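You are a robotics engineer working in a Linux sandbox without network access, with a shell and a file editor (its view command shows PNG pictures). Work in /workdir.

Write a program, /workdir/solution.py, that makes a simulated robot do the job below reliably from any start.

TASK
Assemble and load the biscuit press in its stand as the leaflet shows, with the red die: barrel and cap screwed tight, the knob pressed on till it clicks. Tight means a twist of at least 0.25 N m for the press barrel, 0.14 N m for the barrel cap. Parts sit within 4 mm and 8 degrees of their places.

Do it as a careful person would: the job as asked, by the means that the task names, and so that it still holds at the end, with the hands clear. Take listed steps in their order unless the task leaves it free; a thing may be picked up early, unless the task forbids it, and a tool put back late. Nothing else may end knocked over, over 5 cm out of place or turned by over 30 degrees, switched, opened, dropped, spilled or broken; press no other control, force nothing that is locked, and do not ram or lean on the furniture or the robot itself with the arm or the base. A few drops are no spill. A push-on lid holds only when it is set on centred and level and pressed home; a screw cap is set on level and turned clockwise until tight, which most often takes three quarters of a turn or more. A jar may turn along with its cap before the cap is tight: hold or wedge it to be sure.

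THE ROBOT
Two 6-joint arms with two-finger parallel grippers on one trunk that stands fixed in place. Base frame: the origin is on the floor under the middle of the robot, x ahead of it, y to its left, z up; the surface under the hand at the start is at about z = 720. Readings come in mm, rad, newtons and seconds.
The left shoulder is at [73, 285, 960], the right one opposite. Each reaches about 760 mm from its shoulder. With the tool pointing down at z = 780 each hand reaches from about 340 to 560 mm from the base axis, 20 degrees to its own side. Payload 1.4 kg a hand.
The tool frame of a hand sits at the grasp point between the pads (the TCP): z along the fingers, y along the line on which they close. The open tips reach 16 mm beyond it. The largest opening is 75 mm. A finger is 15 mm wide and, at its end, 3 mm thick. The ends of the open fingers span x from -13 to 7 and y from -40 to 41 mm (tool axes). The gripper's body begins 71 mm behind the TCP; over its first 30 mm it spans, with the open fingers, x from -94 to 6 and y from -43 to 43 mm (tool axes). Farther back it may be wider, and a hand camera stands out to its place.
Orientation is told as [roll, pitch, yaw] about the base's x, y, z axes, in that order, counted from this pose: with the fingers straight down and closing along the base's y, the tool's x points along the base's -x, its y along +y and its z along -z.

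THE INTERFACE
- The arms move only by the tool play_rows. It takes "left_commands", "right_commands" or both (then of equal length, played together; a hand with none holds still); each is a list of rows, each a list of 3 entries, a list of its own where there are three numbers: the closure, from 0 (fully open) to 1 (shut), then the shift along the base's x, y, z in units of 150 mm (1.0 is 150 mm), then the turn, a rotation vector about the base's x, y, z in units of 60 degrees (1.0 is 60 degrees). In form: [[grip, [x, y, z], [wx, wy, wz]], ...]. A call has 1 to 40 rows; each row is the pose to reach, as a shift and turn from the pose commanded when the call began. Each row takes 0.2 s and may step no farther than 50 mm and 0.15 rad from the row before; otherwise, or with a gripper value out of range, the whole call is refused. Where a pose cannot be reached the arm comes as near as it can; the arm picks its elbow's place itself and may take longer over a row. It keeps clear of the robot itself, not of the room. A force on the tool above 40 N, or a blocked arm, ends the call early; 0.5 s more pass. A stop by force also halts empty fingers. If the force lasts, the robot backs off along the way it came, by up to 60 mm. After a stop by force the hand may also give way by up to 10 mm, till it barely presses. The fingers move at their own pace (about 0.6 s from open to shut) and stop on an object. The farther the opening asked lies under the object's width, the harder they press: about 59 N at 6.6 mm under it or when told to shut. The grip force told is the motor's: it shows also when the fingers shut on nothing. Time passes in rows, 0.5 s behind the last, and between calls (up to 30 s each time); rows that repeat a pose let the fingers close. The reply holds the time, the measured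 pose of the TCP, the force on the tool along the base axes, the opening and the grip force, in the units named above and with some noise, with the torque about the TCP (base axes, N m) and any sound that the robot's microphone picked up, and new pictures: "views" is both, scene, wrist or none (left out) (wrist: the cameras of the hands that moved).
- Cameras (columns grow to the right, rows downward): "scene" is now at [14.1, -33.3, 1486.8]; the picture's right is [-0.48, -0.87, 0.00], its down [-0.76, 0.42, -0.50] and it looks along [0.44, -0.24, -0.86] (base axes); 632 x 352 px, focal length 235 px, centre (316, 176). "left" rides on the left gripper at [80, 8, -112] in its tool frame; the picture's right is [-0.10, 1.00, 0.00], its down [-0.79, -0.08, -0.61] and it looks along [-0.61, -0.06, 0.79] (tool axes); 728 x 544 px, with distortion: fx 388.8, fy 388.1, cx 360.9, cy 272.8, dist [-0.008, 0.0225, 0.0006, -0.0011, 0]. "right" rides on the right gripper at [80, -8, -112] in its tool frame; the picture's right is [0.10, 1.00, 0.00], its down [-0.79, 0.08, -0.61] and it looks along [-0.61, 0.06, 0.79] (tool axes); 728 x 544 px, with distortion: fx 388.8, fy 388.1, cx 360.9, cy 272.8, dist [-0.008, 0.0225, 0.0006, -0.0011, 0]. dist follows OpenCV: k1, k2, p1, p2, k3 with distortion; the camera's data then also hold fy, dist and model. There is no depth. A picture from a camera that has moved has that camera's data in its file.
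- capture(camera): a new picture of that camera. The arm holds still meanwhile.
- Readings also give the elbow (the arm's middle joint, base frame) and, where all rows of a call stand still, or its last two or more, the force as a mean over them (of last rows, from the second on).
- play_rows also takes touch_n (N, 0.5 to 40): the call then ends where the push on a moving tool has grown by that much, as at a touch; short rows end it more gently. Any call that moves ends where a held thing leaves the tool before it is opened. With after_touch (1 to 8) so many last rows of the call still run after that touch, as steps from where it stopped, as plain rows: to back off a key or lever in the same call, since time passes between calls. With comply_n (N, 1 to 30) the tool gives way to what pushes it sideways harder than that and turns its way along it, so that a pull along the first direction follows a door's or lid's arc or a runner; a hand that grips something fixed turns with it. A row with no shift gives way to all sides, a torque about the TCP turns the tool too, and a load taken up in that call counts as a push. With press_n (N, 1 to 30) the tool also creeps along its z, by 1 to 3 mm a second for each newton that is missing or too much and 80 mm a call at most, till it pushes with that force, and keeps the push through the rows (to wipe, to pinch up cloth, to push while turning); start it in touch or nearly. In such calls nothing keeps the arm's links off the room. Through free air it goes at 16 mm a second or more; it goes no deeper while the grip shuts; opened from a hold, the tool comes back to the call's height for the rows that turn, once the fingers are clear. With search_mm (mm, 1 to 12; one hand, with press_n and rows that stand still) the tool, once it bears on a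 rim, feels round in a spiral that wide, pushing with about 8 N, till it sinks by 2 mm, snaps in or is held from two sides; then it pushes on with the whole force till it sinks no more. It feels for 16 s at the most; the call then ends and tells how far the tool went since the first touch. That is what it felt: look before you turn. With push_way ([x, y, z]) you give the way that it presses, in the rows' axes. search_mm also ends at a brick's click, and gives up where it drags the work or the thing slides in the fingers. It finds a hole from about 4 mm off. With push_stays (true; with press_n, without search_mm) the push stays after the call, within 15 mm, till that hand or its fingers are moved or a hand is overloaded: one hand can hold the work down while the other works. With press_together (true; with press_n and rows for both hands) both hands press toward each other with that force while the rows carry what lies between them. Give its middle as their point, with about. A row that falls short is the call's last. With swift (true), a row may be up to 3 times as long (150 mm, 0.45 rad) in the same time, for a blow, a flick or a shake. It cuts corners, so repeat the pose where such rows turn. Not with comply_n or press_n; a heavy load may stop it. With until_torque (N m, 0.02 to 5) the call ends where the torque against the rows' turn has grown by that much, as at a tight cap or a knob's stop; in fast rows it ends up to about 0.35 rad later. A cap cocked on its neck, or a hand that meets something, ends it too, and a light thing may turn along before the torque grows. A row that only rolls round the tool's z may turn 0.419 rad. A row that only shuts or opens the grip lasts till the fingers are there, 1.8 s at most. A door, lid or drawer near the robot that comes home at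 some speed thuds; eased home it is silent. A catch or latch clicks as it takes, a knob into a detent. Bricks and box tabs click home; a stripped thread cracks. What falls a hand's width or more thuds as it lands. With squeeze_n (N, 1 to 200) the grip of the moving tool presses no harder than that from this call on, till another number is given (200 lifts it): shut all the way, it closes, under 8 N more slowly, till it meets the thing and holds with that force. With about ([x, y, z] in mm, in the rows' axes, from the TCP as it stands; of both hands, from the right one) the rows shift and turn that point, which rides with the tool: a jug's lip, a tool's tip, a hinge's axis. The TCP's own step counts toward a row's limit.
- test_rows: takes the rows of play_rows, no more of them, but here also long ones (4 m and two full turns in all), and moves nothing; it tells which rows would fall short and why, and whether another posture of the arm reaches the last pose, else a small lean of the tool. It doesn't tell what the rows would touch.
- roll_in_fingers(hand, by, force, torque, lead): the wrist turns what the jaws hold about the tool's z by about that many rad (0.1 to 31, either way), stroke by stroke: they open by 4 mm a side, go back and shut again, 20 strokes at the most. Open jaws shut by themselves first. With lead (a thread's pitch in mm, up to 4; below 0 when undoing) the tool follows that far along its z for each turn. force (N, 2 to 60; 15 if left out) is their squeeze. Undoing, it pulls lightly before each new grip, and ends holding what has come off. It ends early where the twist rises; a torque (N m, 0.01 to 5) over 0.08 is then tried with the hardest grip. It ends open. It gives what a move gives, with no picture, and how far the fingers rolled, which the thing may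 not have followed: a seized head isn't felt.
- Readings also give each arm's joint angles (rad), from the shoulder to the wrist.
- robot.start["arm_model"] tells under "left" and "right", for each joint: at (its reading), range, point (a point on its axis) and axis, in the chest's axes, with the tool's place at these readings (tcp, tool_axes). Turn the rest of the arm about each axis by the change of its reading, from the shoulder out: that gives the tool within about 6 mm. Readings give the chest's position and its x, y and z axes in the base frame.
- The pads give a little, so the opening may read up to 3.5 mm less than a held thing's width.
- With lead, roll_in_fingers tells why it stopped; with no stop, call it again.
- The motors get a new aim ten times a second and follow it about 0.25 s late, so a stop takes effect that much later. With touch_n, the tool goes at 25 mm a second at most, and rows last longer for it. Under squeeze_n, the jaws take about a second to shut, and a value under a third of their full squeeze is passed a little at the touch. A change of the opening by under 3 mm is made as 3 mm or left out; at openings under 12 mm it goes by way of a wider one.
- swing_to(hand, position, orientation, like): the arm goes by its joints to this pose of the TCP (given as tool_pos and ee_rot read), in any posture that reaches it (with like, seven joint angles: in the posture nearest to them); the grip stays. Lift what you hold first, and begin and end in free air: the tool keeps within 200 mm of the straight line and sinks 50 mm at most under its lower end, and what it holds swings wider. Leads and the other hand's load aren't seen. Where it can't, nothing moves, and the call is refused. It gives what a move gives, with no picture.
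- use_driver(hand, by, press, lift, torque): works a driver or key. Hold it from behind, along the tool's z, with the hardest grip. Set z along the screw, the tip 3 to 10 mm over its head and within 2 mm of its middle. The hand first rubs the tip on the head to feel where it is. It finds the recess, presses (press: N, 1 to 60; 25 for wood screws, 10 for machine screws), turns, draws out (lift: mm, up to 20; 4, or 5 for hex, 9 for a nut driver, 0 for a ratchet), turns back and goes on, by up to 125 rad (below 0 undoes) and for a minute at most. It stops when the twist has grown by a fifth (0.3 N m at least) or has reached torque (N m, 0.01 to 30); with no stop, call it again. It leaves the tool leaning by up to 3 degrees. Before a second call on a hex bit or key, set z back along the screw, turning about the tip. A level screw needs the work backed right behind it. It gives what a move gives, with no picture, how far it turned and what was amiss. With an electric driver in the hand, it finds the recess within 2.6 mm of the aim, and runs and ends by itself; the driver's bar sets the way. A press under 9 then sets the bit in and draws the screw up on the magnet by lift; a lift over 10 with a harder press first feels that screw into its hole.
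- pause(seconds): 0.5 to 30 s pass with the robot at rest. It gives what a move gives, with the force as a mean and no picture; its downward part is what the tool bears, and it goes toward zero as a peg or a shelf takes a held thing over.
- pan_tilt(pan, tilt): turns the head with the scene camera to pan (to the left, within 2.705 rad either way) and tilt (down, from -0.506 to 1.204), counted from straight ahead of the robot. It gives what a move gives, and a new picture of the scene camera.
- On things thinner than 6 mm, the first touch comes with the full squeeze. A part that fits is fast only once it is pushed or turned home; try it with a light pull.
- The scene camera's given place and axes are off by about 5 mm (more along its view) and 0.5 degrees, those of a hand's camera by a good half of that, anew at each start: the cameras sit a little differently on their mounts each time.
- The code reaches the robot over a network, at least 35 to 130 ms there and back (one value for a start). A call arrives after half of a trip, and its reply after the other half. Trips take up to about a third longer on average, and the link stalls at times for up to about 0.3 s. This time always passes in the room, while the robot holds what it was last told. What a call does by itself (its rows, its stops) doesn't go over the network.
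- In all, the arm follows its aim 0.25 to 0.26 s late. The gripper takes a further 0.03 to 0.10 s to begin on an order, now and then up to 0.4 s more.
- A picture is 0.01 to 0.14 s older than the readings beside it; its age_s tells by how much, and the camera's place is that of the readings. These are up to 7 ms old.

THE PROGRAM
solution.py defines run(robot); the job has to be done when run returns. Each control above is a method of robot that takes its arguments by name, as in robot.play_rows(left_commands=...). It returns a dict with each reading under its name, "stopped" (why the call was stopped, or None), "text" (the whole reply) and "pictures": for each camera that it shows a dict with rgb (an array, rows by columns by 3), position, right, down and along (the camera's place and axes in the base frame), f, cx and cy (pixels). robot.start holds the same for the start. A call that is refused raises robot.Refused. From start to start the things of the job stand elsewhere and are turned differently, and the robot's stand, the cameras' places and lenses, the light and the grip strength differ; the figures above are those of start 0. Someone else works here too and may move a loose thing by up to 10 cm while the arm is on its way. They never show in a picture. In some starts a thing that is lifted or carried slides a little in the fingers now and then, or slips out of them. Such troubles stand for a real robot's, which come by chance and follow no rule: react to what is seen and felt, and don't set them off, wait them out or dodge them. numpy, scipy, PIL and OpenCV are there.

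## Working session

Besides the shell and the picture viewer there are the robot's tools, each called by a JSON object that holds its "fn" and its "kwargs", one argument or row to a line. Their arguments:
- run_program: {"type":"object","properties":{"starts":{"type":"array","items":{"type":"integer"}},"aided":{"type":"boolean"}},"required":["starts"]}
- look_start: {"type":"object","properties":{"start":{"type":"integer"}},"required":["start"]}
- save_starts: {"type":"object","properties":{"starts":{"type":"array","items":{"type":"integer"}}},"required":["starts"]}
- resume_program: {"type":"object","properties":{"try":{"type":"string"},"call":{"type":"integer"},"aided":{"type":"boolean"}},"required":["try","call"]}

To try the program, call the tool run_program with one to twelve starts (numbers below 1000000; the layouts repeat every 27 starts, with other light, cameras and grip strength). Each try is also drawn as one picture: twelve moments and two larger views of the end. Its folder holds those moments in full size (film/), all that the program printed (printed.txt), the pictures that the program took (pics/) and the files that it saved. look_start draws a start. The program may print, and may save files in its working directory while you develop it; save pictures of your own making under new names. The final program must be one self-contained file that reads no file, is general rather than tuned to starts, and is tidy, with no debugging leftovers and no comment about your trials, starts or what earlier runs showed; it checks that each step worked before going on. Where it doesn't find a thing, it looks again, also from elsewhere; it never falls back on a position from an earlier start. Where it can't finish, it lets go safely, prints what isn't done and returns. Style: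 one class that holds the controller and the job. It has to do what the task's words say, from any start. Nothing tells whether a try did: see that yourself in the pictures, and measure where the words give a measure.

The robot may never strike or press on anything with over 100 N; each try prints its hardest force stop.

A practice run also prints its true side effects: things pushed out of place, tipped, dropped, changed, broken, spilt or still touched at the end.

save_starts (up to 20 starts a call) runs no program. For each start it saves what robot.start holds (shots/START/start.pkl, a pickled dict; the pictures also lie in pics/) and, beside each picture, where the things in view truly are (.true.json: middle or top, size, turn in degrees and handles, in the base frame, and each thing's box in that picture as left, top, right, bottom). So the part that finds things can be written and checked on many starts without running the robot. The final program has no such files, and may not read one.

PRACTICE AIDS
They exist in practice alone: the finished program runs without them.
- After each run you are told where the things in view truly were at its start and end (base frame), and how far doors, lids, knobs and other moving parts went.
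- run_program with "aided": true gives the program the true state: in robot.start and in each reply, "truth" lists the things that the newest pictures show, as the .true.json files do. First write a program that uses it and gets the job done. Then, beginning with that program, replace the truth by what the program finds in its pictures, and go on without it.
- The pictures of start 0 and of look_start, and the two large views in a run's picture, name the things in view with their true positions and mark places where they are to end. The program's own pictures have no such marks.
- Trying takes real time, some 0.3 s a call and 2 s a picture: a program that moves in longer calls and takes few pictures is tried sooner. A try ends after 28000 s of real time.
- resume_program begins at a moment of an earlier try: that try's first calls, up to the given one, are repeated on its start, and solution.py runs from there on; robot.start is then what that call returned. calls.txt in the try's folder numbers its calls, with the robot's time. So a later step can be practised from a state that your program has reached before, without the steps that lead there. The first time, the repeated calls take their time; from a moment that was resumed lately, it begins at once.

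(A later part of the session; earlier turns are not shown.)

```bash
cd /workdir; sed -n 520,960p solution.py
```

```text
def sight(view, shape, frame, others):
    """The edges of a shape at a pose (camera frame) that the picture can show."""
    points, tangents = edges(shape, inv(frame)[:3, 3])
    seen = carry(frame, points)
    pixels = project(view, seen)
    shown = (seen[:, 2] > 30) & (pixels > 3).all(1) & (pixels < np.array(view.free.shape[::-1]) - 4).all(1)
    free = sample(view.free, pixels[None])[0] > 0
    shown &= free if view.ahead is None else free | (seen @ view.ahead[:3] + view.ahead[3] > 0)
    shown[shown] = ~concealed(seen[shown], others)
    return points[shown], tangents[shown]


def image_normals(view, frame, points, tangents):
    pixels = project(view, carry(frame, points))
    way = project(view, carry(frame, points + 0.1 * tangents)) - pixels
    return pixels, way[:, ::-1] * (-1, 1) / (norm(way, axis=1, keepdims=True) + 1e-9)


def thin(points, tangents, most):
    keep = np.linspace(0, len(points) - 1, min(most, len(points))).astype(int)
    return points[keep], tangents[keep]


def colour_votes(view, shape, frames, middle, free, others=()):
    """For poses near a middle one: the summed colour agreement of the tint points, and how many show."""
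    agree, shown = np.zeros((2, len(frames)))
    eye = inv(middle)[:3, 3]
    for tint, points in shape.tints:
        if len(shape.walls):
            points = carry(spin(Z, np.arctan2(eye[1], eye[0])), points)
            points = points[(distance(shape, points) < 0) | ~hidden(shape, points, eye)]
        points = points[~concealed(carry(middle, points), others)]
        if len(points):
            pixels = project(view, carry(np.float32(frames), np.float32(points)))
            usable = sample(free, pixels)
            agree += (sample(view.tints[tint], pixels) * usable).sum(1) / 255
            shown += usable.sum(1)
    return agree, shown


def edge_votes(view, frames, middle, points, tangents, field, free):
    """For poses near a middle one: the summed edge agreement of the points, and how many show."""
    x, y = image_normals(view, middle, points, tangents)[1].T
    pixels = project(view, carry(np.float32(frames), np.float32(points)))
    found, usable = sample(field, pixels), sample(free, pixels)
    return (found[..., 0] * usable) @ (x * x - y * y) + (found[..., 1] * usable) @ (2 * x * y), usable.sum(1)


def pixel_slopes(view, frame, points, normals):
    """How a small motion of the frame moves each point's pixel along its normal."""
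    seen = carry(frame, points)
    pull = normals * view.focal / seen[:, 2:]
    pull = np.c_[pull, -(pull * seen[:, :2]).sum(1) / seen[:, 2]] @ frame[:3, :3]
    return np.c_[pull, np.cross(points, pull)]


def anneal(view, shape, guess, cov, others):
    """Coarse pose search: ever narrower random draws from the prior, kept by edges and colour.

    The wider the prior is in the picture, the more searches are made; each gives one pose.
    """
    points, tangents = thin(*sight(view, shape, guess, others), 110)
    if len(points) < 12:
        return
    root = np.linalg.cholesky(cov)
    slopes = pixel_slopes(view, guess, points, image_normals(view, guess, points, tangents)[1])
    doubt = np.sqrt(((slopes @ root) ** 2).sum(1).mean())
    for _ in range(int(np.clip(doubt / 4, 1, 8))):
        best, width = np.zeros((1, 6)), 1.3
        while doubt * width > 1.2:
            count = int(np.clip(150 * doubt * width, 600, 6000))
            draws = np.vstack([best, CHANCE.choice(best, count) + width * CHANCE.standard_normal((count, 6))])
            frames = guess @ nudge(draws @ root.T)
            field = flow(view, 4 if doubt * width > 14 else 2.5 if doubt * width > 5 else 1.2)
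            score = edge_votes(view, frames, frames[0], points, tangents, field, view.free)[0] / len(points)
            agree, shown = colour_votes(view, shape, frames, frames[0], view.free, others)
            score *= (agree + 2) / (shown + 2) * np.exp(-0.004 * (draws**2).sum(1))
            best, width = draws[np.argsort(-score)[:25]], width * 0.4
        yield guess @ nudge(root @ best[0])


def edge_offsets(contrast, pixels, normals, reach):
    """The three strongest edges across each pixel's normal: their offsets and weights."""
    steps = np.arange(-reach - 1, reach + 1.01, 0.5)
    line = pixels[:, None] + steps[:, None] * normals[:, None]
    dx, dy = (sample(image, line) for image in contrast)
    x, y = normals[:, 0, None, None], normals[:, 1, None, None]
    across, aside = (np.sqrt((g**2).mean(2)) for g in (dx * x + dy * y, dy * x - dx * y))
    before, here, after = across[:, :-2], across[:, 1:-1], across[:, 2:]
    peak = (here > before) & (here >= after) & (here > 1.2) & (aside[:, 1:-1] < 0.5 * here + 0.3)
    offsets = steps[1:-1] + 0.25 * (before - after) / np.minimum(before - 2 * here + after, -1e-6)
    order = np.argsort(-here * peak, 1)[:, :3]
    return np.take_along_axis(offsets * peak, order, 1), np.take_along_axis(ramp(here, 0, 8) * peak, order, 1)


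def refine(view, shape, frame, guess, cov, others):
    """Pull a pose onto the picture's edges, against a prior; None if too little of the shape shows."""
    prior, contrast = inv(cov), gradients(view)
    for reach, scale in ((4, 2), (3, 1.2), (2, 0.7)):
        points, tangents = sight(view, shape, frame, others)
        if len(points) < 16:
            return None
        pixels, normals = image_normals(view, frame, points, tangents)
        offsets, strengths = edge_offsets(contrast, pixels, normals, reach)
        slopes, rows = pixel_slopes(view, frame, points, normals), np.arange(len(points))
        for _ in range(4):
            misses = offsets - ((project(view, carry(frame, points)) - pixels) * normals).sum(1)[:, None]
            weights = strengths / (1 + (misses / scale) ** 2) ** 2
            miss, weight = misses[rows, weights.argmax(1)], weights.max(1)
            information = prior + slopes.T @ (slopes * weight[:, None])
            pull = slopes.T @ (weight * miss) - prior @ twist(inv(guess) @ frame)
            frame = frame @ nudge(solve(information, pull))
    step = twist(inv(guess) @ frame)
    agree, shown = colour_votes(view, shape, frame[None], frame, view.free, others)
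    allowed = np.maximum(1, 0.45 * view.focal[0] / carry(frame, points)[:, 2])
    matched = ((abs(misses) < allowed[:, None]) * ramp(strengths, 0, 0.3)).max(1)
    support = matched.mean() * (agree[0] + 3) / (shown[0] + 3)
    return Record(frame=frame, cov=inv(information), support=support, surprise=step @ prior @ step,
                  count=len(points), share=len(points) / len(edges(shape, inv(frame)[:3, 3])[0]))


def fit(view, shape, guess, cov, others=()):
    """The best fit of a shape to a picture from a prior pose (camera frame), or None."""
    results = [refine(view, shape, start, guess, cov, others) for start in anneal(view, shape, guess, cov, others)]
    return max(filter(None, results), key=lambda result: result.support - result.surprise / 200, default=None)


def in_view(view, point, margin=90):
    """Whether a point of the camera's frame lies in or near the picture."""
    pixel = project(view, point)
    return point[2] > 40 and (pixel > -margin).all() and (pixel < np.array(view.free.shape[::-1]) + margin).all()


def shows(view, name):
    """Whether a picture has confirmed a thing."""
    return name in view.seen and view.seen[name].good


def shortlist(shape, views, masks, groups, tile=120.0, count=8):
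    """The most promising distinct poses among groups of candidates (turn, positions), over all views."""
    sources = [(view, inv(view.eye), flow(view, 2.0), free) for view, free in zip(views, masks)]
    scores, poses = [np.zeros(0)], [np.zeros((0, 4, 4))]
    for turn, spots in groups:
        tiles = np.floor(spots[:, :2] / tile) @ (1, 1000)
        for key in np.unique(tiles):
            frames = pose(spots[tiles == key]) @ turn
            middle = pose(spots[tiles == key].mean(0)) @ turn
            usable = [source for source in sources if in_view(source[0], (source[1] @ middle)[:3, 3])]
            usable = sorted(usable, key=lambda source: norm((source[1] @ middle)[:3, 3]))[:4]
            agree, shown = sum((np.array(colour_votes(view, shape, back @ frames, back @ middle, free))
                                for view, back, _, free in usable), np.zeros((2, len(frames))))
            colour = agree / (shown + 1)
            frames, colour = frames[colour > 0.45], colour[colour > 0.45]
            if len(frames):
                agree, shown = sum(np.array(edge_votes(
                    view, back @ frames, back @ middle, *thin(*edges(shape, inv(back @ middle)[:3, 3]), 60),
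                    field, free)) for view, back, field, free in usable)
                score = agree / (shown + 40) * colour
                kept = np.argsort(score)[-40:]
                scores.append(score[kept])
                poses.append(frames[kept])
    poses, best = np.vstack(poses)[np.argsort(-np.concatenate(scores))], []
    while len(poses) and len(best) < count:
        best.append(poses[0])
        poses = poses[(norm(poses[:, :3, 3] - best[-1][:3, 3], axis=1) > 14)
                      | (poses[:, :3, 2] @ best[-1][:3, 2] < 0.7)]
    return best


def grid(*axes):
    return np.stack(np.meshgrid(*axes, indexing="ij"), -1).reshape(-1, len(axes))


# ---------------------------------------------------------------- the robot and its job

LINK_DOUBT = [spread(2, 0.35 + 1.1 * axis) for axis in JOINT_AXES]
GOOD_SUPPORT = 0.35       # share of a model's edges that a picture must show to confirm a pose
FOUND_SUPPORT = 0.40      # the same for a thing that is searched for
SURE_SUPPORT = 0.55       # the same where one or two pictures have to do
SIGHT_LINE = np.array([-0.36, 0, 0.93])     # from a hand's camera past its fingertips
FLOOR_BONUS = 10.0        # well-known flat surfaces may be approached this much closer
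PAD = np.array([-1.0, 0, 11])               # the spot of the finger pads that meets a part's axis
TIP = np.array([-1.0, 0, 16])
TIP_CORNERS = np.array([(5.5, 16.0), (-8.2, 15.0)]) - PAD[::2]
TOP_TILTS = np.arange(-60, 76, 7.5) * DEG
SIDE_TILTS = np.array([-135, -112, -90, -75, -60, -45, 45, 60, 75, 90, 112, 135, 180]) * DEG
GRASP_TURNS = np.arange(0, 360, 15) * DEG
BACK_OFF = 60.0
HOVER = 30.0
STROKE_STEP = 5 * DEG
RELAY_COST = 3.0          # for putting a part down on its way and taking it anew
TURNOVER_COST = 12.0      # for bringing a part that is upside down onto its side
AWKWARD = 14.0            # a plan that costs more is hardly feasible
LEEWAY = np.r_[4, 0, 5, np.array([15, 4, 15]) * DEG]        # how far off a makeshift grasp may be
ATTEMPTS = 30
PITCH = 3.0
ROLL = 48.0               # how far the lying barrel may roll by itself
RAISED = 86.5             # height of the plunger in the barrel while the knob is pressed on
BRACE_PAD = np.array([-1.0, 0, 13])         # the spot of the pads that meets its rod meanwhile
BRACE_REACH = 740.0                         # from the shoulder
BRACE_TILTS = np.array([85, 81]) * DEG
RUN_UP = 8.0                                # before the fingertips meet what they push
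LONGEST_PUSH = 140.0
JUMP = 30.0                                 # how far a pushed thing may lurch once the soft arm has freed it
PECKS = np.vstack([np.zeros((3, 3)), rings((1.0, 0), count=6)[[0, 3, 1, 4, 2, 5]], rings((2.0, 0), count=6)])
DIE_PLAY = 2.5                              # how far off centre the die can be in the mouth of the ring
DIE_DEPTH = 22.0                            # let go any higher, it could tip on the rim and jam
RUBS = (1.5, 2.5, 3.5)                      # radii of the circles in which a part feels for an opening
SHAKE = np.array([0.4, 0.7, -0.6, 0.6, 0.6, 0.6]) * DEG
SHAKE_FADE = np.array([1, -0.85, 0.7, -0.6, 0.5, -0.4, 0.3, -0.2, 0])

# The leaflet's steps. Heights are those of the part's foot over the foot of its base: where it
# could meet a rim (entries), where it is let go (release), where it then lies (rest) and where it
# ends (seat). On the part, the fingertips reach down to tip, and from the side they take it at one
# of its middles. Gripped with its squeeze (N), it is as wide as its width.
JOB = {
    "ring": Record(base="stand", entries=[28], release=15, rest=16, seat=16,
                   tip=13.5, middles=[12], squeeze=60, width=57),
    "die": Record(base="ring", entries=[24.3], release=19, rest=5, seat=5,
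                  tip=5, middles=[4.5], squeeze=20, width=46.5),
    "barrel": Record(base="ring", entries=[24.3], release=18, rest=20.5, seat=12.5,
                     tip=48, middles=[60, 30, 88], squeeze=60, width=52),
    "dough": Record(base="barrel", entries=[100], release=46, rest=0, seat=0,
                    tip=60, middles=[35], squeeze=3, width=36),
    "plunger": Record(base="barrel", entries=[100], release=70, rest=70, seat=70,
                      tip=46, middles=[40], squeeze=40, width=9),
    "cap": Record(base="barrel", entries=[120, 100], release=93, rest=95.5, seat=88,
                  tip=4, middles=[9.5], squeeze=40, width=57),
    "knob": Record(base="plunger", entries=[66.3], release=55, rest=54, seat=54,
                   tip=13, middles=[20], squeeze=60, width=34.5),
}
TIGHT = {"barrel": 0.25, "cap": 0.14}       # N m
TWIST_MARGIN = 0.22                         # N m, for the joints' friction in the readings
DROPPED = ("die", "dough")                  # the same either way up, and let go above their places


def grasps(name):
    """Tool poses in a part's frame. Rows: from above at each tilt, then from the side and below;
    columns: turns about the part's axis."""
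    part = JOB[name]
    drops = (np.c_[np.sin(TOP_TILTS), np.cos(TOP_TILTS)] @ TIP_CORNERS.T).max(1)
    tilts, heights = np.vstack([np.c_[TOP_TILTS, part.tip + drops], grid(SIDE_TILTS, part.middles)]).T
    tilted = slide(Z, heights) @ spin(Y, -tilts) @ FINGERS_DOWN @ pose(-PAD)
    return spin(Z, GRASP_TURNS) @ tilted[:, None]


def cheapest(hand, frame, holds, costs, spots):
    """The plan that takes a part at this pose with the cheapest of these grasps."""
    grasp = holds.reshape(-1, 4, 4)[costs.argmin()].copy()
    return Record(hand=hand, frame=frame, grasp=grasp, cost=costs.min(), spots=spots)


def parking(hand):
    return pose((275, 370 * SIDE[hand], 1005), Z * 0.3 * SIDE[hand]) @ FINGERS_DOWN


def open_width(name):
    return min(75, JOB[name].width + 25)


def resting_turns(name, rest, yaws):
    """Poses of a thing, centred on the origin, whose axis leans by rest; lying, the ring rolls onto a wing."""
    rolls = (60, -60) if name == "ring" and rest % 180 else (0,)
    return [spin(Z, yaw * DEG) @ spin(Y, -rest * DEG) @ spin(Z, roll * DEG) @ pose(-MODELS[name].centre)
            for yaw, roll in product(yaws, rolls)]


def precarious(name, frame):
    """Whether a short roll would take a part off the board from this pose in the board's frame."""
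    ends = carry(frame, MODELS[name].centre[None]) + np.outer((-ROLL, ROLL), np.cross(frame[:3, 2], Z))
    return (abs(ends[:, :2]) > BOARD_HALF).any()


def grip_doubt(frame, shift, turn):
    """Covariance of a part at this pose in the tool: it can slide and turn between the pads."""
    local = adjoint(inv(frame) @ pose(PAD))
    own = spread(0.01, (0.01, 0.01, 0.5 * turn))
    return local @ spread((shift, 0.4, shift), (0.6, turn, 0.6)) @ local.T + own


class BiscuitPress:
    """Sees, plans and moves, and with that does the job."""

    def __init__(self, robot):
        self.robot = robot
        self.reply = robot.start
        self.joints = {hand: backward(hand, self.reading(hand)) for hand in SIDE}
        self.play = dict.fromkeys(SIDE, 0.0)
        self.droop = {hand: np.zeros(6) for hand in SIDE}
        self.command = {hand: self.reading(hand) for hand in SIDE}
        self.opening = {hand: robot.start[hand + "_gripper_width"] for hand in SIDE}
        self.adrift = set()         # hands whose commanded pose is known only roughly
        self.lost = set()           # things that are not where they were last seen
        self.slack = 0.0            # how much closer than usual the hands may come to other things
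        self.clicked = False        # whether the knob has been heard to click
        self.twists = {}            # the twists that the screwed parts have stood
        self.bracing = None         # the hand that lies on the cap
        self.sounds = []
        self.tried = []             # tool poses at which parts have been gone for or a hand was stopped
        self.setbacks = 0           # stops since a part was last taken
        self.origin = None          # where that part lay
        self.blocked = []           # places at which a part could not be put down
        self.home = None            # where the stand and the board were before they were pushed
        self.phantoms = {name: [] for name in MODELS}       # poses at which things did not prove to be
        self.misses = dict.fromkeys(MODELS, 0)      # pictures in a row that lacked a loose thing
        links = [*range(6), "tool", "jitter", "camera"]
        names = [*product(SIDE, links), "scene", *MODELS]
        self.slots = {name: slice(6 * i, 6 * i + 6) for i, name in enumerate(names)}
        self.cov = np.zeros((6 * len(names), 6 * len(names)))
        self.frames, self.parents = {}, {}
        for hand in SIDE:
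            for j in range(6):
                self.believe((hand, j), pose(), LINK_DOUBT[j])
            self.believe((hand, "tool"), pose(), spread(0.7, 0.2))
            self.believe((hand, "jitter"), pose(), spread(0.2, 0.04))
            mount = inv(self.reading(hand)) @ camera_pose(robot.start["pictures"][hand])
            self.believe((hand, "camera"), mount, spread((2, 2, 4), 0.2), hand)

    # ------------------------------------------------------------ the filter

    def believe(self, name, frame, cov, parent=None):
        """Start a frame afresh at this pose in its parent."""
        slot = self.slots[name]
        self.frames[name], self.parents[name] = frame, parent
        self.lost.discard(name)
        self.misses[name] = 0
        self.cov[slot, :] = self.cov[:, slot] = 0
        self.cov[slot, slot] = cov

    def loosen(self, name, cov):
        self.cov[self.slots[name], self.slots[name]] += cov

    def attach(self, name, parent, cov):
        """Let a thing ride with another parent from where it is now."""
        self.believe(name, inv(self.world(parent)) @ self.world(name), cov, parent)

    def things(self):
        """The things whose places are known."""
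        known = self.frames.keys() - self.lost
        return [name for name in MODELS if name in known and self.parents[name] in (None, *SIDE, *known)]

    def held(self, hand):
        return next((name for name in self.things() if self.parents[name] == hand), None)

    def true_arm(self, hand, joints):
        """Bent joint angles, joint frames and tool pose of the real arm at these readings."""
        bent = joints + sag(hand, joints)
        bent[..., 0] += self.play[hand]
        frames = joint_frames(hand, bent, [self.frames[hand, j] for j in range(6)])
        return bent, frames, frames[-1] @ TOOL @ self.frames[hand, "tool"] @ self.frames[hand, "jitter"]

    def aim(self, hand, tool):
        """The joint readings at which the real tool has this pose."""
        joints = backward(hand, tool)
        for _ in range(3):
            joints = backward(hand, tool @ inv(self.true_arm(hand, joints)[2]) @ forward(hand, joints))
        return joints

    def chain(self, name):
        """The world pose of a frame or hand, and the filter's frames it hangs on with theirs."""
        if name in SIDE:
            bent, frames, tool = self.true_arm(name, self.joints[name])
            links = [((name, j), frames[j] @ spin(JOINT_AXES[j], -bent[j] - JOINT_ZEROS[j])) for j in range(6)]
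            return tool, links + [((name, "tool"), tool), ((name, "jitter"), tool)]
        base, links = self.chain(self.parents[name]) if self.parents[name] else (pose(), [])
        frame = base @ self.frames[name]
        return frame, links + [(name, frame)]

    def world(self, name):
        return self.chain(name)[0]

    def relative(self, camera, name):
        """A thing's pose in a camera's frame, and how it changes with the filter's state."""
        (eye, eye_links), (frame, links) = self.chain(camera), self.chain(name)
        slope = np.zeros((6, len(self.cov)))
        for sign, group in ((1, links), (-1, eye_links)):
            for link, link_frame in group:
                slope[:, self.slots[link]] += sign * adjoint(inv(frame) @ link_frame)
        return inv(eye) @ frame, slope

    def measure(self, view, name, shape=None):
        """Fit a thing in the newest picture; a convincing fit corrects all that it depends on."""
        shape = shape or MODELS[name]
        if name == "dough" and self.parents[name] in SIDE:
            shape = squeezed(shape, self.frames[name][1, :3], self.reply[self.parents[name] + "_gripper_width"] + 0.5)
        guess, slope = self.relative(view.camera, name)
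        cov = slope @ self.cov @ slope.T + spread(0.12, 0.12 / shape.size / DEG)
        result = fit(view, shape, guess, cov, self.occluders(view.camera, name))
        if result is None:
            return None
        result.good = result.support > GOOD_SUPPORT and result.surprise < 40
        if result.good:
            gain = self.cov @ solve(cov, slope).T
            for _ in range(2):
                step = gain @ twist(inv(self.relative(view.camera, name)[0]) @ result.frame)
                for link, frame in self.frames.items():
                    self.frames[link] = frame @ nudge(step[self.slots[link]])
            self.cov -= gain @ (cov - result.cov) @ gain.T
            self.cov = (self.cov + self.cov.T) / 2
        view.seen[name] = result
        return result

    def occluders(self, camera, name):
        """The other things and the other hand, with their poses in the frame of a hand's camera."""
        solids = [(MODELS[other], self.world(other)) for other in self.things() if other not in (name, "board")]
        other, back = other_hand(camera[0]), inv(self.world(camera))
        solids.append((hand_model(round(self.reply[other + "_gripper_width"])), self.world(other)))
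        return [(shape, back @ frame) for shape, frame in solids if name not in SIDE]

    def study(self, hand, picture, fingers=False):
        """Take a hand camera's picture into the filter."""
        view = make_view(picture)
        view.camera = (hand, "camera")
        width = self.reply[hand + "_gripper_width"]
        swing = adjoint(inv(self.world(hand)) @ pose(shoulder(hand)))[:, 5] * 0.6 * SHOULDER_PLAY
        jitter = spread(0.4, 0.15) if self.held(hand) else spread(0.2, 0.04)
        jitter += spread(10, 1.2) * stretch(self.joints[hand]) ** 4
        self.believe((hand, "jitter"), pose(), jitter + np.outer(swing, swing))
        if fingers:
            self.measure(view, hand, finger_model(width))
        mount = self.frames[hand, "camera"]
        for piece in finger_hulls(width):
            cover(view, view.free, carry(inv(mount), piece))
        view.ahead, view.flow = mount[0] - (0, 0, 0, 10), None
        for name in sorted(self.things(), key=lambda name: (name != "stand", name != "board")):
            if self.parents[name] not in SIDE or self.parents[name] == hand:
                result = self.measure(view, name)
                if result and self.parents[name] == "board" and (result.good or result.support < 0.2):
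                    self.misses[name] = 0 if result.good else self.misses[name] + 1
        board, slope = self.relative(view.camera, "board")
        view.eye, view.doubt = inv(board), slope @ self.cov @ slope.T
        return view

    def reading(self, hand):
        turn = Rotation.from_euler("xyz", self.reply[hand + "_ee_rot"]).as_rotvec()
        return pose(self.reply[hand + "_tool_pos"], turn) @ FINGERS_DOWN

    def note(self, reply):
        """Take in the robot's reply."""
        self.reply = reply
```

```bash
cd /workdir; sed -n 960,1340p solution.py
```

```text
        self.reply = reply
        if reply.get("heard"):
            self.sounds.append(reply["heard"])
        for hand in SIDE:
            joints = backward(hand, self.reading(hand))
            slack = self.play[hand] - 0.42 * (joints[0] - self.joints[hand][0])
            self.play[hand] = np.clip(slack, -SHOULDER_PLAY, SHOULDER_PLAY)
            self.joints[hand] = joints
        return reply

    # ------------------------------------------------------------ finding things

    def find_board(self):
        """Find the board and the stand with the scene camera, turning the head until both show."""
        spots = grid(np.arange(250, 700, 12), np.arange(-400, 400, 12), [BOARD_TOP])
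        groups = [(spin(Z, yaw * DEG), spots) for yaw in range(-170, -10, 4)]
        for pan, tilt in ((0, 1.05), (0.3, 0.95), (-0.3, 0.95), (0, 0.8)):
            picture = self.note(self.robot.pan_tilt(pan=pan, tilt=tilt))["pictures"]["scene"]
            view = make_view(picture)
            view.eye = camera_pose(picture)
            cov = spread((10, 10, 6), (0.6, 0.6, 2.5))
            fits = [fit(view, MODELS["board"], inv(view.eye) @ frame, cov)
                    for frame in shortlist(MODELS["board"], [view], [view.free], groups, 1000.0)]
            best = max(filter(None, fits), key=lambda result: result.support, default=None)
            if best is None or best.support < GOOD_SUPPORT:
                continue
            self.believe("board", level(view.eye @ best.frame, BOARD_TOP), spread((8, 8, 0.01), (0.001, 0.001, 1)))
            view.eye, view.doubt = inv(best.frame), best.cov
            if self.find("stand", [view]):
                return
        raise RuntimeError("the board with the stand on it was not found")

    def ground(self, spots, name=None):
        """Height of the table, the board or the stand's base under spots of the board's frame."""
        borne = BOARD_HALF + STAND_HALF.min() * (name == "stand")      # the stand may jut far over the edge
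        height = np.where((abs(spots[:, :2]) < borne).all(1), 0.0, TABLE_TOP - BOARD_TOP)
        if name != "stand" and "stand" in self.things():
            local = carry(inv(self.frames["stand"]), np.c_[spots[:, :2], np.zeros(len(spots))])
            height[(abs(local[:, :2]) < STAND_HALF).all(1)] = 16
        return height

    def resting_groups(self, name, rest):
        """Candidate poses on the board, beside it and leaning over its edge, as (turn, positions)."""
        shape = MODELS[name]
        spots = grid(np.arange(-430, 420, 5.0), np.arange(-195, 240, 5.0), [0])
        if name == "ring" and rest % 180:       # on edge, it would roll off anywhere else
            spots = spots[(abs(spots[:, :2]) < BOARD_HALF - 25).all(1)]
        ground = self.ground(spots, name)
        keyed = np.arange(0, 180, 15 if name == "ring" else 8) if shape.planes else [0]
        for turn in resting_turns(name, rest, range(0, 360, 12) if rest % 180 else keyed):
            yield turn, spots + np.outer(ground - carry(turn, shape.skin)[:, 2].min(), Z)
            for outward in (X, -X, Y, -Y) if name != "stand" else ():
                beyond = spots @ outward - abs(outward[:2]) @ BOARD_HALF
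                tipped = spin(np.cross(Z, outward), (10 if rest % 180 else 20) * DEG) @ turn
                height = TABLE_TOP - BOARD_TOP - carry(tipped, shape.skin)[:, 2].min()
                yield tipped, spots[(beyond > -4) & (beyond < 28)] + height * Z

    def resting_doubt(self, name, frame, shift, yaw):
        """Covariance of a thing at rest: free to slide and turn, and to tip unless it lies flat."""
        shape = MODELS[name]
        skin, centre = carry(frame, shape.skin), carry(frame, shape.centre[None])
        gaps = skin[:, 2].min() - self.ground((skin + centre) / 2, name)
        flat = abs(gaps).max() < 1.5 and abs(lean(frame) / DEG - shape.rests).min() < 3.6
        rise, tip = (3, 7) if not flat and name != "stand" else (0.2, 0.15) if abs(frame[2, 2]) > 0.9 else (0.5, 1)
        local = adjoint(inv(frame) @ pose(centre[0]))
        return local @ spread((shift, shift, rise), (tip, tip, yaw)) @ local.T

    def verify(self, name, frame, views):
        """Refine a candidate pose over the views, nearest first; gives its support and the pose."""
        others = [(MODELS[other], inv(self.world("board")) @ self.world(other))
                  for other in self.things() if other not in (name, "board") and self.parents[other] not in SIDE]
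        views = [view for view in views if in_view(view, carry(inv(view.eye) @ frame, MODELS[name].centre[None])[0], 0)]
        cov, support, evidence = self.resting_doubt(name, frame, 4, 6), 0.0, 25.0
        for view in sorted(views, key=lambda view: norm(view.eye[:3, 3] - frame[:3, 3]))[:5]:
            back, local = inv(view.eye), adjoint(inv(frame))
            doubt = cov + 2 * local @ view.doubt @ local.T + spread(0.5, 0.5)
            result = fit(view, MODELS[name], back @ frame, doubt, [(shape, back @ at) for shape, at in others])
            if result:
                weight = result.count * ramp(result.share, 0.15, 0.45) * (300 / norm(result.frame[:3, 3])) ** 2
                support += weight * result.support * ramp(result.surprise, 60, 15)
                evidence += weight
            if result and result.support > GOOD_SUPPORT:
                gain = solve(doubt, cov).T
                frame = frame @ nudge(gain @ twist(inv(back @ frame) @ result.frame))
                cov = cov - gain @ (doubt - result.cov) @ gain.T
        centre = carry(frame, MODELS[name].centre[None])
        clash = any(distance(shape, carry(inv(at), centre))[0] < (0 if shape is MODELS["stand"] else 12)
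                    for shape, at in others)
        return (0.0 if clash else support / evidence), frame

    def likeliest(self, name, candidates):
        """The best of (support, pose) pairs; a pose counts less off the board, upset, or where it proved wrong."""
        weighed = [(0.0, None)]
        for support, frame in candidates:
            centre = carry(frame, MODELS[name].centre[None])[0]
            beyond = ramp((abs(centre[:2]) - BOARD_HALF).max(), 0, 25)
            unusual = abs(lean(frame) / DEG - MODELS[name].rests[0]) > 35
            weighed.append((support * (1 - 0.12 * beyond - 0.12 * unusual - 0.15 * self.doubted(name, frame)), frame))
        return max(weighed, key=lambda pair: pair[0])

    def doubted(self, name, frame):
        """Whether a thing has been believed at about this place of the board in vain."""
        return any(norm((frame - other)[:3, 3]) < 30 for other in self.phantoms[name])

    def disbelieve(self, name):
        self.phantoms[name].append(self.frames[name])
        self.lost.add(name)

    def find(self, name, views, needed=FOUND_SUPPORT):
        """Search these views for a loose thing, and take it into the filter if it is there."""
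        shape, masks = MODELS[name], [view.free.copy() for view in views]
        for (view, free), other in product(zip(views, masks), self.things()):
            if other not in (name, "board", "stand") and self.parents[other] not in SIDE:
                frame = inv(self.world("board") @ view.eye) @ self.world(other)
                cover(view, free, carry(frame, MODELS[other].skin))
        best, found = 0.0, None
        for rest in shape.rests:
            guesses = shortlist(shape, views, masks, self.resting_groups(name, rest))
            support, frame = self.likeliest(name, [self.verify(name, guess, views) for guess in guesses])
            if support > 0.6 * max(best, needed):
                rival = self.likeliest(name, self.rivals(name, frame, views))
                best, found = max((best, found), (support, frame), rival, key=lambda pair: pair[0])
            if best > SURE_SUPPORT + 0.1:
                break
        if best > needed:
            self.believe(name, found, self.resting_doubt(name, found, 5, 5), "board")
        return best > needed

    def rivals(self, name, frame, views):
        """The lookalikes of a pose, as verify gives them."""
        return [self.verify(name, guess, views) for guess in frame @ MODELS[name].lookalikes]

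    def mistaken(self, view, name):
        """Whether a lookalike of a loose thing's pose fits a picture better; it is then believed instead."""
        sight = (inv(self.frames[name]) @ view.eye)[:3, 3] - MODELS[name].centre
        steepness = abs(sight[2]) / norm(sight)
        if self.parents[name] != "board" or name == "barrel" and steepness > 0.9 or name == "cap" and steepness < 0.4:
            return False
        own = self.verify(name, self.frames[name], [view])[0]
        support, frame = max(self.rivals(name, self.frames[name], [view]), key=lambda pair: pair[0], default=(0, None))
        if support > own + 0.05:
            self.believe(name, frame, self.resting_doubt(name, frame, 3, 3), "board")
        return support > own + 0.05

    def look(self, hand, fingers=False):
        reply = self.send(hand, self.command[hand][None], views="wrist")
        return self.study(hand, reply["pictures"][hand], fingers)

    def look_at(self, hand, target, reach=330, roll=0.0, fingers=False):
        """Look at a point from about this far off, with the hand rolled about this much; None if it can't."""
        swings, tilts, rolls, reaches = grid(np.array([-30, 0, 30]) * DEG, np.arange(0, 61, 10) * DEG,
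                                             roll + np.array([-40, 0, 40]) * DEG, reach * np.r_[0.8, 1, 1.3, 1.7]).T
        heading = np.arctan2(*(target - shoulder(hand))[1::-1])
        tools = (pose(target) @ spin(Z, heading + swings) @ spin(Y, -tilts) @ spin(Z, rolls) @ FINGERS_DOWN
                 @ pose(-self.frames[hand, "camera"][:3, 3] - np.outer(reaches, SIGHT_LINE)))
        cost = (self.strain(hand, tools, self.opening[hand], 35) + abs(swings) + abs(tilts - 10 * DEG)
                + abs(rolls - roll) + 2 * abs(np.log(reaches / reach)))
        if not np.isfinite(cost.min()):
            return None
        try:
            self.travel(hand, tools[cost.argmin()])
        except InterruptedError as stop:
            if "out of reach" not in str(stop):
                raise
            return None
        return self.look(hand, fingers)

    def sweep(self, hand, roll=0.0, across=-50.0):
        """Views of the half of the board on this hand's side."""
        self.park(other_hand(hand))
        spots = carry(self.world("board"), grid(-SIDE[hand] * np.r_[50, 190, 330], [across], [0]))
        return [view for spot in spots if (view := self.look_at(hand, spot, 360, roll))]

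    def survey(self):
        """Calibrate both hands on the stand and find all the parts."""
        for hand in SIDE:
            self.park(hand)
        self.find_board()
        views = []
        for hand in SIDE:
            self.park(other_hand(hand))
            for roll in (0.6, -0.6):
                views.append(self.look_at(hand, self.world("stand")[:3, 3], 300, roll, fingers=True))
            views += self.sweep(hand)
        for name in MODELS:
            if name not in self.frames:
                self.find(name, list(filter(None, views)))
        return True

    def locate(self, name):
        """Find a thing anew: round its last place first, then all over the board; False if it is nowhere."""
        print(f"Looking for the {name} again.")
        last = self.world(name if name in self.frames else "board")[:3, 3] * (1, 1, 0) + BOARD_TOP * Z
        self.lost.add(name)
        for hand in SIDE:
            self.lift(hand, BOARD_TOP + 120 - self.world(hand)[2, 3])
        hand = min(SIDE, key=lambda hand: norm(self.world(hand)[:3, 3] - last))
        self.park(other_hand(hand))
        if name in JOB and norm((last - self.world("stand")[:3, 3])[:2]) < 60 and self.due(name):
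            height = self.height(name) if self.parents.get(name) == "stand" else JOB[name].rest
            if name != "plunger":       # the others sink to their places by themselves
                height = np.clip(height, JOB[name].seat, JOB[name].rest)
            if self.check_seat(hand, name, height):
                return True
        views = [self.look_at(hand, last, 330, roll) for roll in (0.6, -0.6)]
        for needed, sweep in ((SURE_SUPPORT, None), (FOUND_SUPPORT + 0.05, (0, -50)),
                              (FOUND_SUPPORT, (0.6, 60)), (FOUND_SUPPORT - 0.07, (-0.6, -110))):
            if sweep:
                views += [view for hand in SIDE for view in self.sweep(hand, *sweep)]
            self.lost |= {other for other in self.things() if self.misses[other] > 1 and other != "stand"}
            if self.find(name, list(filter(None, views)), needed):
                return True
        self.frames.pop(name, None)
        self.parents.pop(name, None)
        self.lost.discard(name)
        return False

    def refresh(self, *needed):
        """Find the needed things if they are lost; with free hands, also any other that has left its place."""
        for name in (*needed, *MODELS):
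            gone = name in self.lost or name in self.frames and self.misses[name] > 1
            if name in needed and name not in self.things() or gone and not any(map(self.held, SIDE)):
                if not self.locate(name) and name in needed:
                    raise RuntimeError(f"the {name} was not found")

    # ------------------------------------------------------------ moving

    def clearance(self, hand, joints, width, beside, ignore=()):
        """For each posture: the least gap between the hand, its load and its forearm, and anything else.

        beside gives the posture and the opening of the other hand.
        """
        _, frames, tools = self.true_arm(hand, joints)
        _, far_frames, far_tool = self.true_arm(other_hand(hand), beside[0])
        balls, load = hand_balls(width), self.held(hand)
        if load and load not in ignore:
            skin = carry(self.frames[load], MODELS[load].skin)
            balls = np.vstack([balls, np.c_[skin, np.zeros(len(skin))]])
        points = np.concatenate([carry(tools, balls[:, :3]), forearm(frames)], 1)
        radii = np.r_[balls[:, 3], np.full(points.shape[1] - len(balls), 40)]
        gaps = eased((points[..., 2] - radii).min(1) - TABLE_TOP, FLOOR_BONUS)
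        apart = norm(points[:, radii > 10, None] - forearm(far_frames), axis=-1).min(2) - radii[radii > 10]
        gaps = np.minimum(gaps, apart.min(1) - 60)
        solids = [(MODELS[name], self.world(name), FLOOR_BONUS if name == "board" else self.slack)
                  for name in self.things() if name not in ignore and self.parents[name] not in SIDE]
        solids.append((hand_model(round(beside[1])), far_tool, 0))
        if "board" in self.frames:
            room = self.home.board if self.home else self.world("board")
            solids.append((SURROUNDINGS, room, FLOOR_BONUS + self.slack))
        for shape, frame, bonus in solids:
            near = norm(tools[:, :3, 3] - frame[:3, 3], axis=1) < shape.size + 330
            local = carry(inv(frame), points[near])
            gaps[near] = np.minimum(gaps[near], eased((distance(shape, local) - radii).min(1), bonus))
        near = points[..., 0].min(1) < 250
        read = carry(forward(hand, joints[near]), balls[:, :3])
        limb = norm(read[:, :, None] - upper_arm(joint_frames(hand, joints[near]))[:, None], axis=-1).min(2) - 32
        own = np.min([distance(TRUNK, read), distance(ARM_FOOT, read - shoulder(hand)), limb], 0)
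        gaps[near] = np.minimum(gaps[near], (own - balls[:, 3]).min(1))
        return gaps

    def strain(self, hand, tools, width, wanted, ignore=(), beside=None):
        """Cost of tool poses: it grows near joint limits and obstacles, and is infinite beyond them.

        Poses near those that have been tried cost more. A loaded hand has less choice and may go closer.
        """
        beside = beside or (backward(other_hand(hand), parking(other_hand(hand))), 75)
        flat = tools.reshape(-1, 4, 4)
        cost = np.full(len(flat), np.inf)
        near = np.flatnonzero(joint_room(backward(hand, flat)) > -0.15)
        if len(near):
            joints, strict = self.aim(hand, flat[near]), 0.3 if self.held(hand) else 1.0
            room, gaps = joint_room(joints), self.clearance(hand, joints, width, beside, ignore)
            soft = ramp(room, 0.25, 0.03) + 2 * ramp(gaps, wanted, wanted / 4) + 14 * stretch(joints)
            soft += 3 * (room < 0.03) + 3 * (gaps < wanted / 4)
            soft += sum(1.5 * ramp(pose_gap(flat[near], tool), 45, 10) for tool in self.tried)
            cost[near] = np.where((room > strict * 0.03) & (gaps > strict * wanted / 4), soft, np.inf)
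        return cost.reshape(tools.shape[:-2])

    def rows(self, hand, tools):
        """Commanded poses in the form that the robot takes."""
        start, closure = self.command[hand], float(np.clip(1 - self.opening[hand] / 75, 0, 1))
        shifts, turns = (tools - start)[:, :3, 3] / 150, twist(tools @ inv(start))[:, 3:] / (60 * DEG)
        return {hand + "_commands": [[closure, shift, turn] for shift, turn in zip(shifts.tolist(), turns.tolist())]}

    def send(self, hand, tools, **options):
        """Play commanded poses. Falling short, or a stop that is no twist, raises InterruptedError."""
        tools = in_steps(self.command[hand], tools)
        for first in range(0, len(tools), 40):
            chunk = tools[first:first + 40]
            reply = self.note(self.robot.play_rows(**self.rows(hand, chunk), **options))
            self.command[hand] = chunk[-1]
            trouble = reply["stopped"] or next((key for key in reply if "out of reach" in key), None)
            if trouble:
                self.command[hand] = self.reading(hand)
                self.adrift.add(hand)
                if "until_torque" not in options or "torque" not in trouble:
                    self.tried.append(self.world(hand))
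                    self.setbacks += 1
                    raise InterruptedError(trouble)
                break
        return reply

    def follow(self, hand, route, pace=1.0):
        """Move through postures, easing in and out."""
        dense = between(route, 30)
        steps = twist(inv(forward(hand, dense[:-1])) @ forward(hand, dense[1:]))
        lengths = np.maximum(norm(steps[:, :3], axis=1) / 42, norm(steps[:, 3:], axis=1) / 0.135) / pace
        clock = np.r_[0, np.cumsum(lengths)]
        phase = np.linspace(0, 1, int(1.5 * clock[-1]) + 3)[1:]
        times = clock[-1] * phase**2 * (3 - 2 * phase)
        self.send(hand, forward(hand, np.stack([np.interp(times, clock, column) for column in dense.T], -1)))

    def raised(self, hand, joints, lift):
        """A posture that holds the tool higher, leaning it outward as far as the reach requires."""
        tool = forward(hand, joints)
        sideways = np.cross(spin(Z, joints[0])[:3, 0], Z)
        tools = pose(tool[:3, 3] + lift * Z) @ spin(sideways, np.arange(0, 41, 5) * DEG) @ pose(-tool[:3, 3]) @ tool
        options = backward(hand, tools)
        fine = joint_room(options) > min(0.02, joint_room(joints) - 0.001)
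        return options[fine.argmax()] if fine.any() else joints

    def lift(self, hand, height):
        """Raise the tool straight up."""
        if height > 0:
            start = backward(hand, self.command[hand])
            self.follow(hand, np.array([start, self.raised(hand, start, height)]), 0.4)

    def travel(self, hand, goal):
        """Go to a tool pose by the lowest route that stays clear of everything."""
        self.frames[hand, "jitter"] = pose()
        start, end = backward(hand, self.command[hand]), self.aim(hand, goal)
        rise = forward(hand, end)[2, 3] - self.command[hand][2, 3]
        width = max(self.reply[hand + "_gripper_width"], self.opening[hand])
        beside = self.joints[other_hand(hand)], self.reply[other_hand(hand) + "_gripper_width"]
        routes = []
        for lift, even in product((0, 15, 35, 60, 100, 150, 210), (0, 1)):
            route = np.array([start, self.raised(hand, start, lift + even * max(rise, 0)),
                              self.raised(hand, end, lift + even * max(-rise, 0)), end])
            path = between(route, 6, 30, 6)
            gaps, spots = self.clearance(hand, path, width, beside), forward(hand, path)[:, :3, 3]
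            allowed = [gaps[i] - 2 + 0.15 * norm(spots - spots[i], axis=1) for i in (0, -1)]
            routes.append(((np.minimum(np.minimum(*allowed), 25) - gaps).max(), route))
            if routes[-1][0] <= 0:
                break
        self.follow(hand, min(routes, key=lambda pair: pair[0])[1], 0.7 if self.held(hand) else 1.0)
        if hand in self.adrift:
            self.pin(hand)

    def pin(self, hand):
        """In free air, give the hand's pose outright, so that the commanded pose is known exactly."""
        tool = self.command[hand]
        angles = Rotation.from_matrix((tool @ FINGERS_DOWN)[:3, :3]).as_euler("xyz")
        try:
            self.note(self.robot.swing_to(hand=hand, position=tool[:3, 3].tolist(), orientation=angles.tolist(),
                                          like=self.reply[hand + "_joint angles"]))
            self.adrift.discard(hand)
        except self.robot.Refused:
            pass

    def steer(self, hand, tools, **options):
        """Move the real tool from the first of these poses through the rest, leading each joint by its friction."""
        joints = self.aim(hand, tools)
        lead = JOINT_FRICTION * np.clip(np.diff(joints, axis=0) / (0.12 * DEG), -1, 1)
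        return self.send(hand, forward(hand, joints[1:] + lead + self.droop[hand]), **options)

    def glide(self, hand, goal, step=8.0, **options):
        """Move the tool straight to a pose."""
        start = self.world(hand)
        move = twist(inv(start) @ goal)
        count = int(max(norm(move[:3]) / step, norm(move[3:]) / 0.08)) + 1
        self.steer(hand, start @ nudge(np.outer(np.arange(count + 1) / count, move)), **options)

    def settle(self, hand, goal, point, tolerance, tries=4):
        """Bring a point of the tool to rest where the goal pose has it, shaking off the joints' friction."""
        joints = self.aim(hand, goal)
        for _ in range(tries):
            self.send(hand, forward(hand, joints + self.droop[hand] + np.outer(SHAKE_FADE, SHAKE)))
            self.play[hand] *= 0.5
            self.droop[hand] = np.clip(self.droop[hand] + 0.6 * (joints - self.joints[hand]), -1.3 * DEG, 1.3 * DEG)
            miss = (carry(self.world(hand), point[None]) - carry(goal, point[None]))[0]
            if norm(miss * (1, 1, 0.4)) < tolerance:
```

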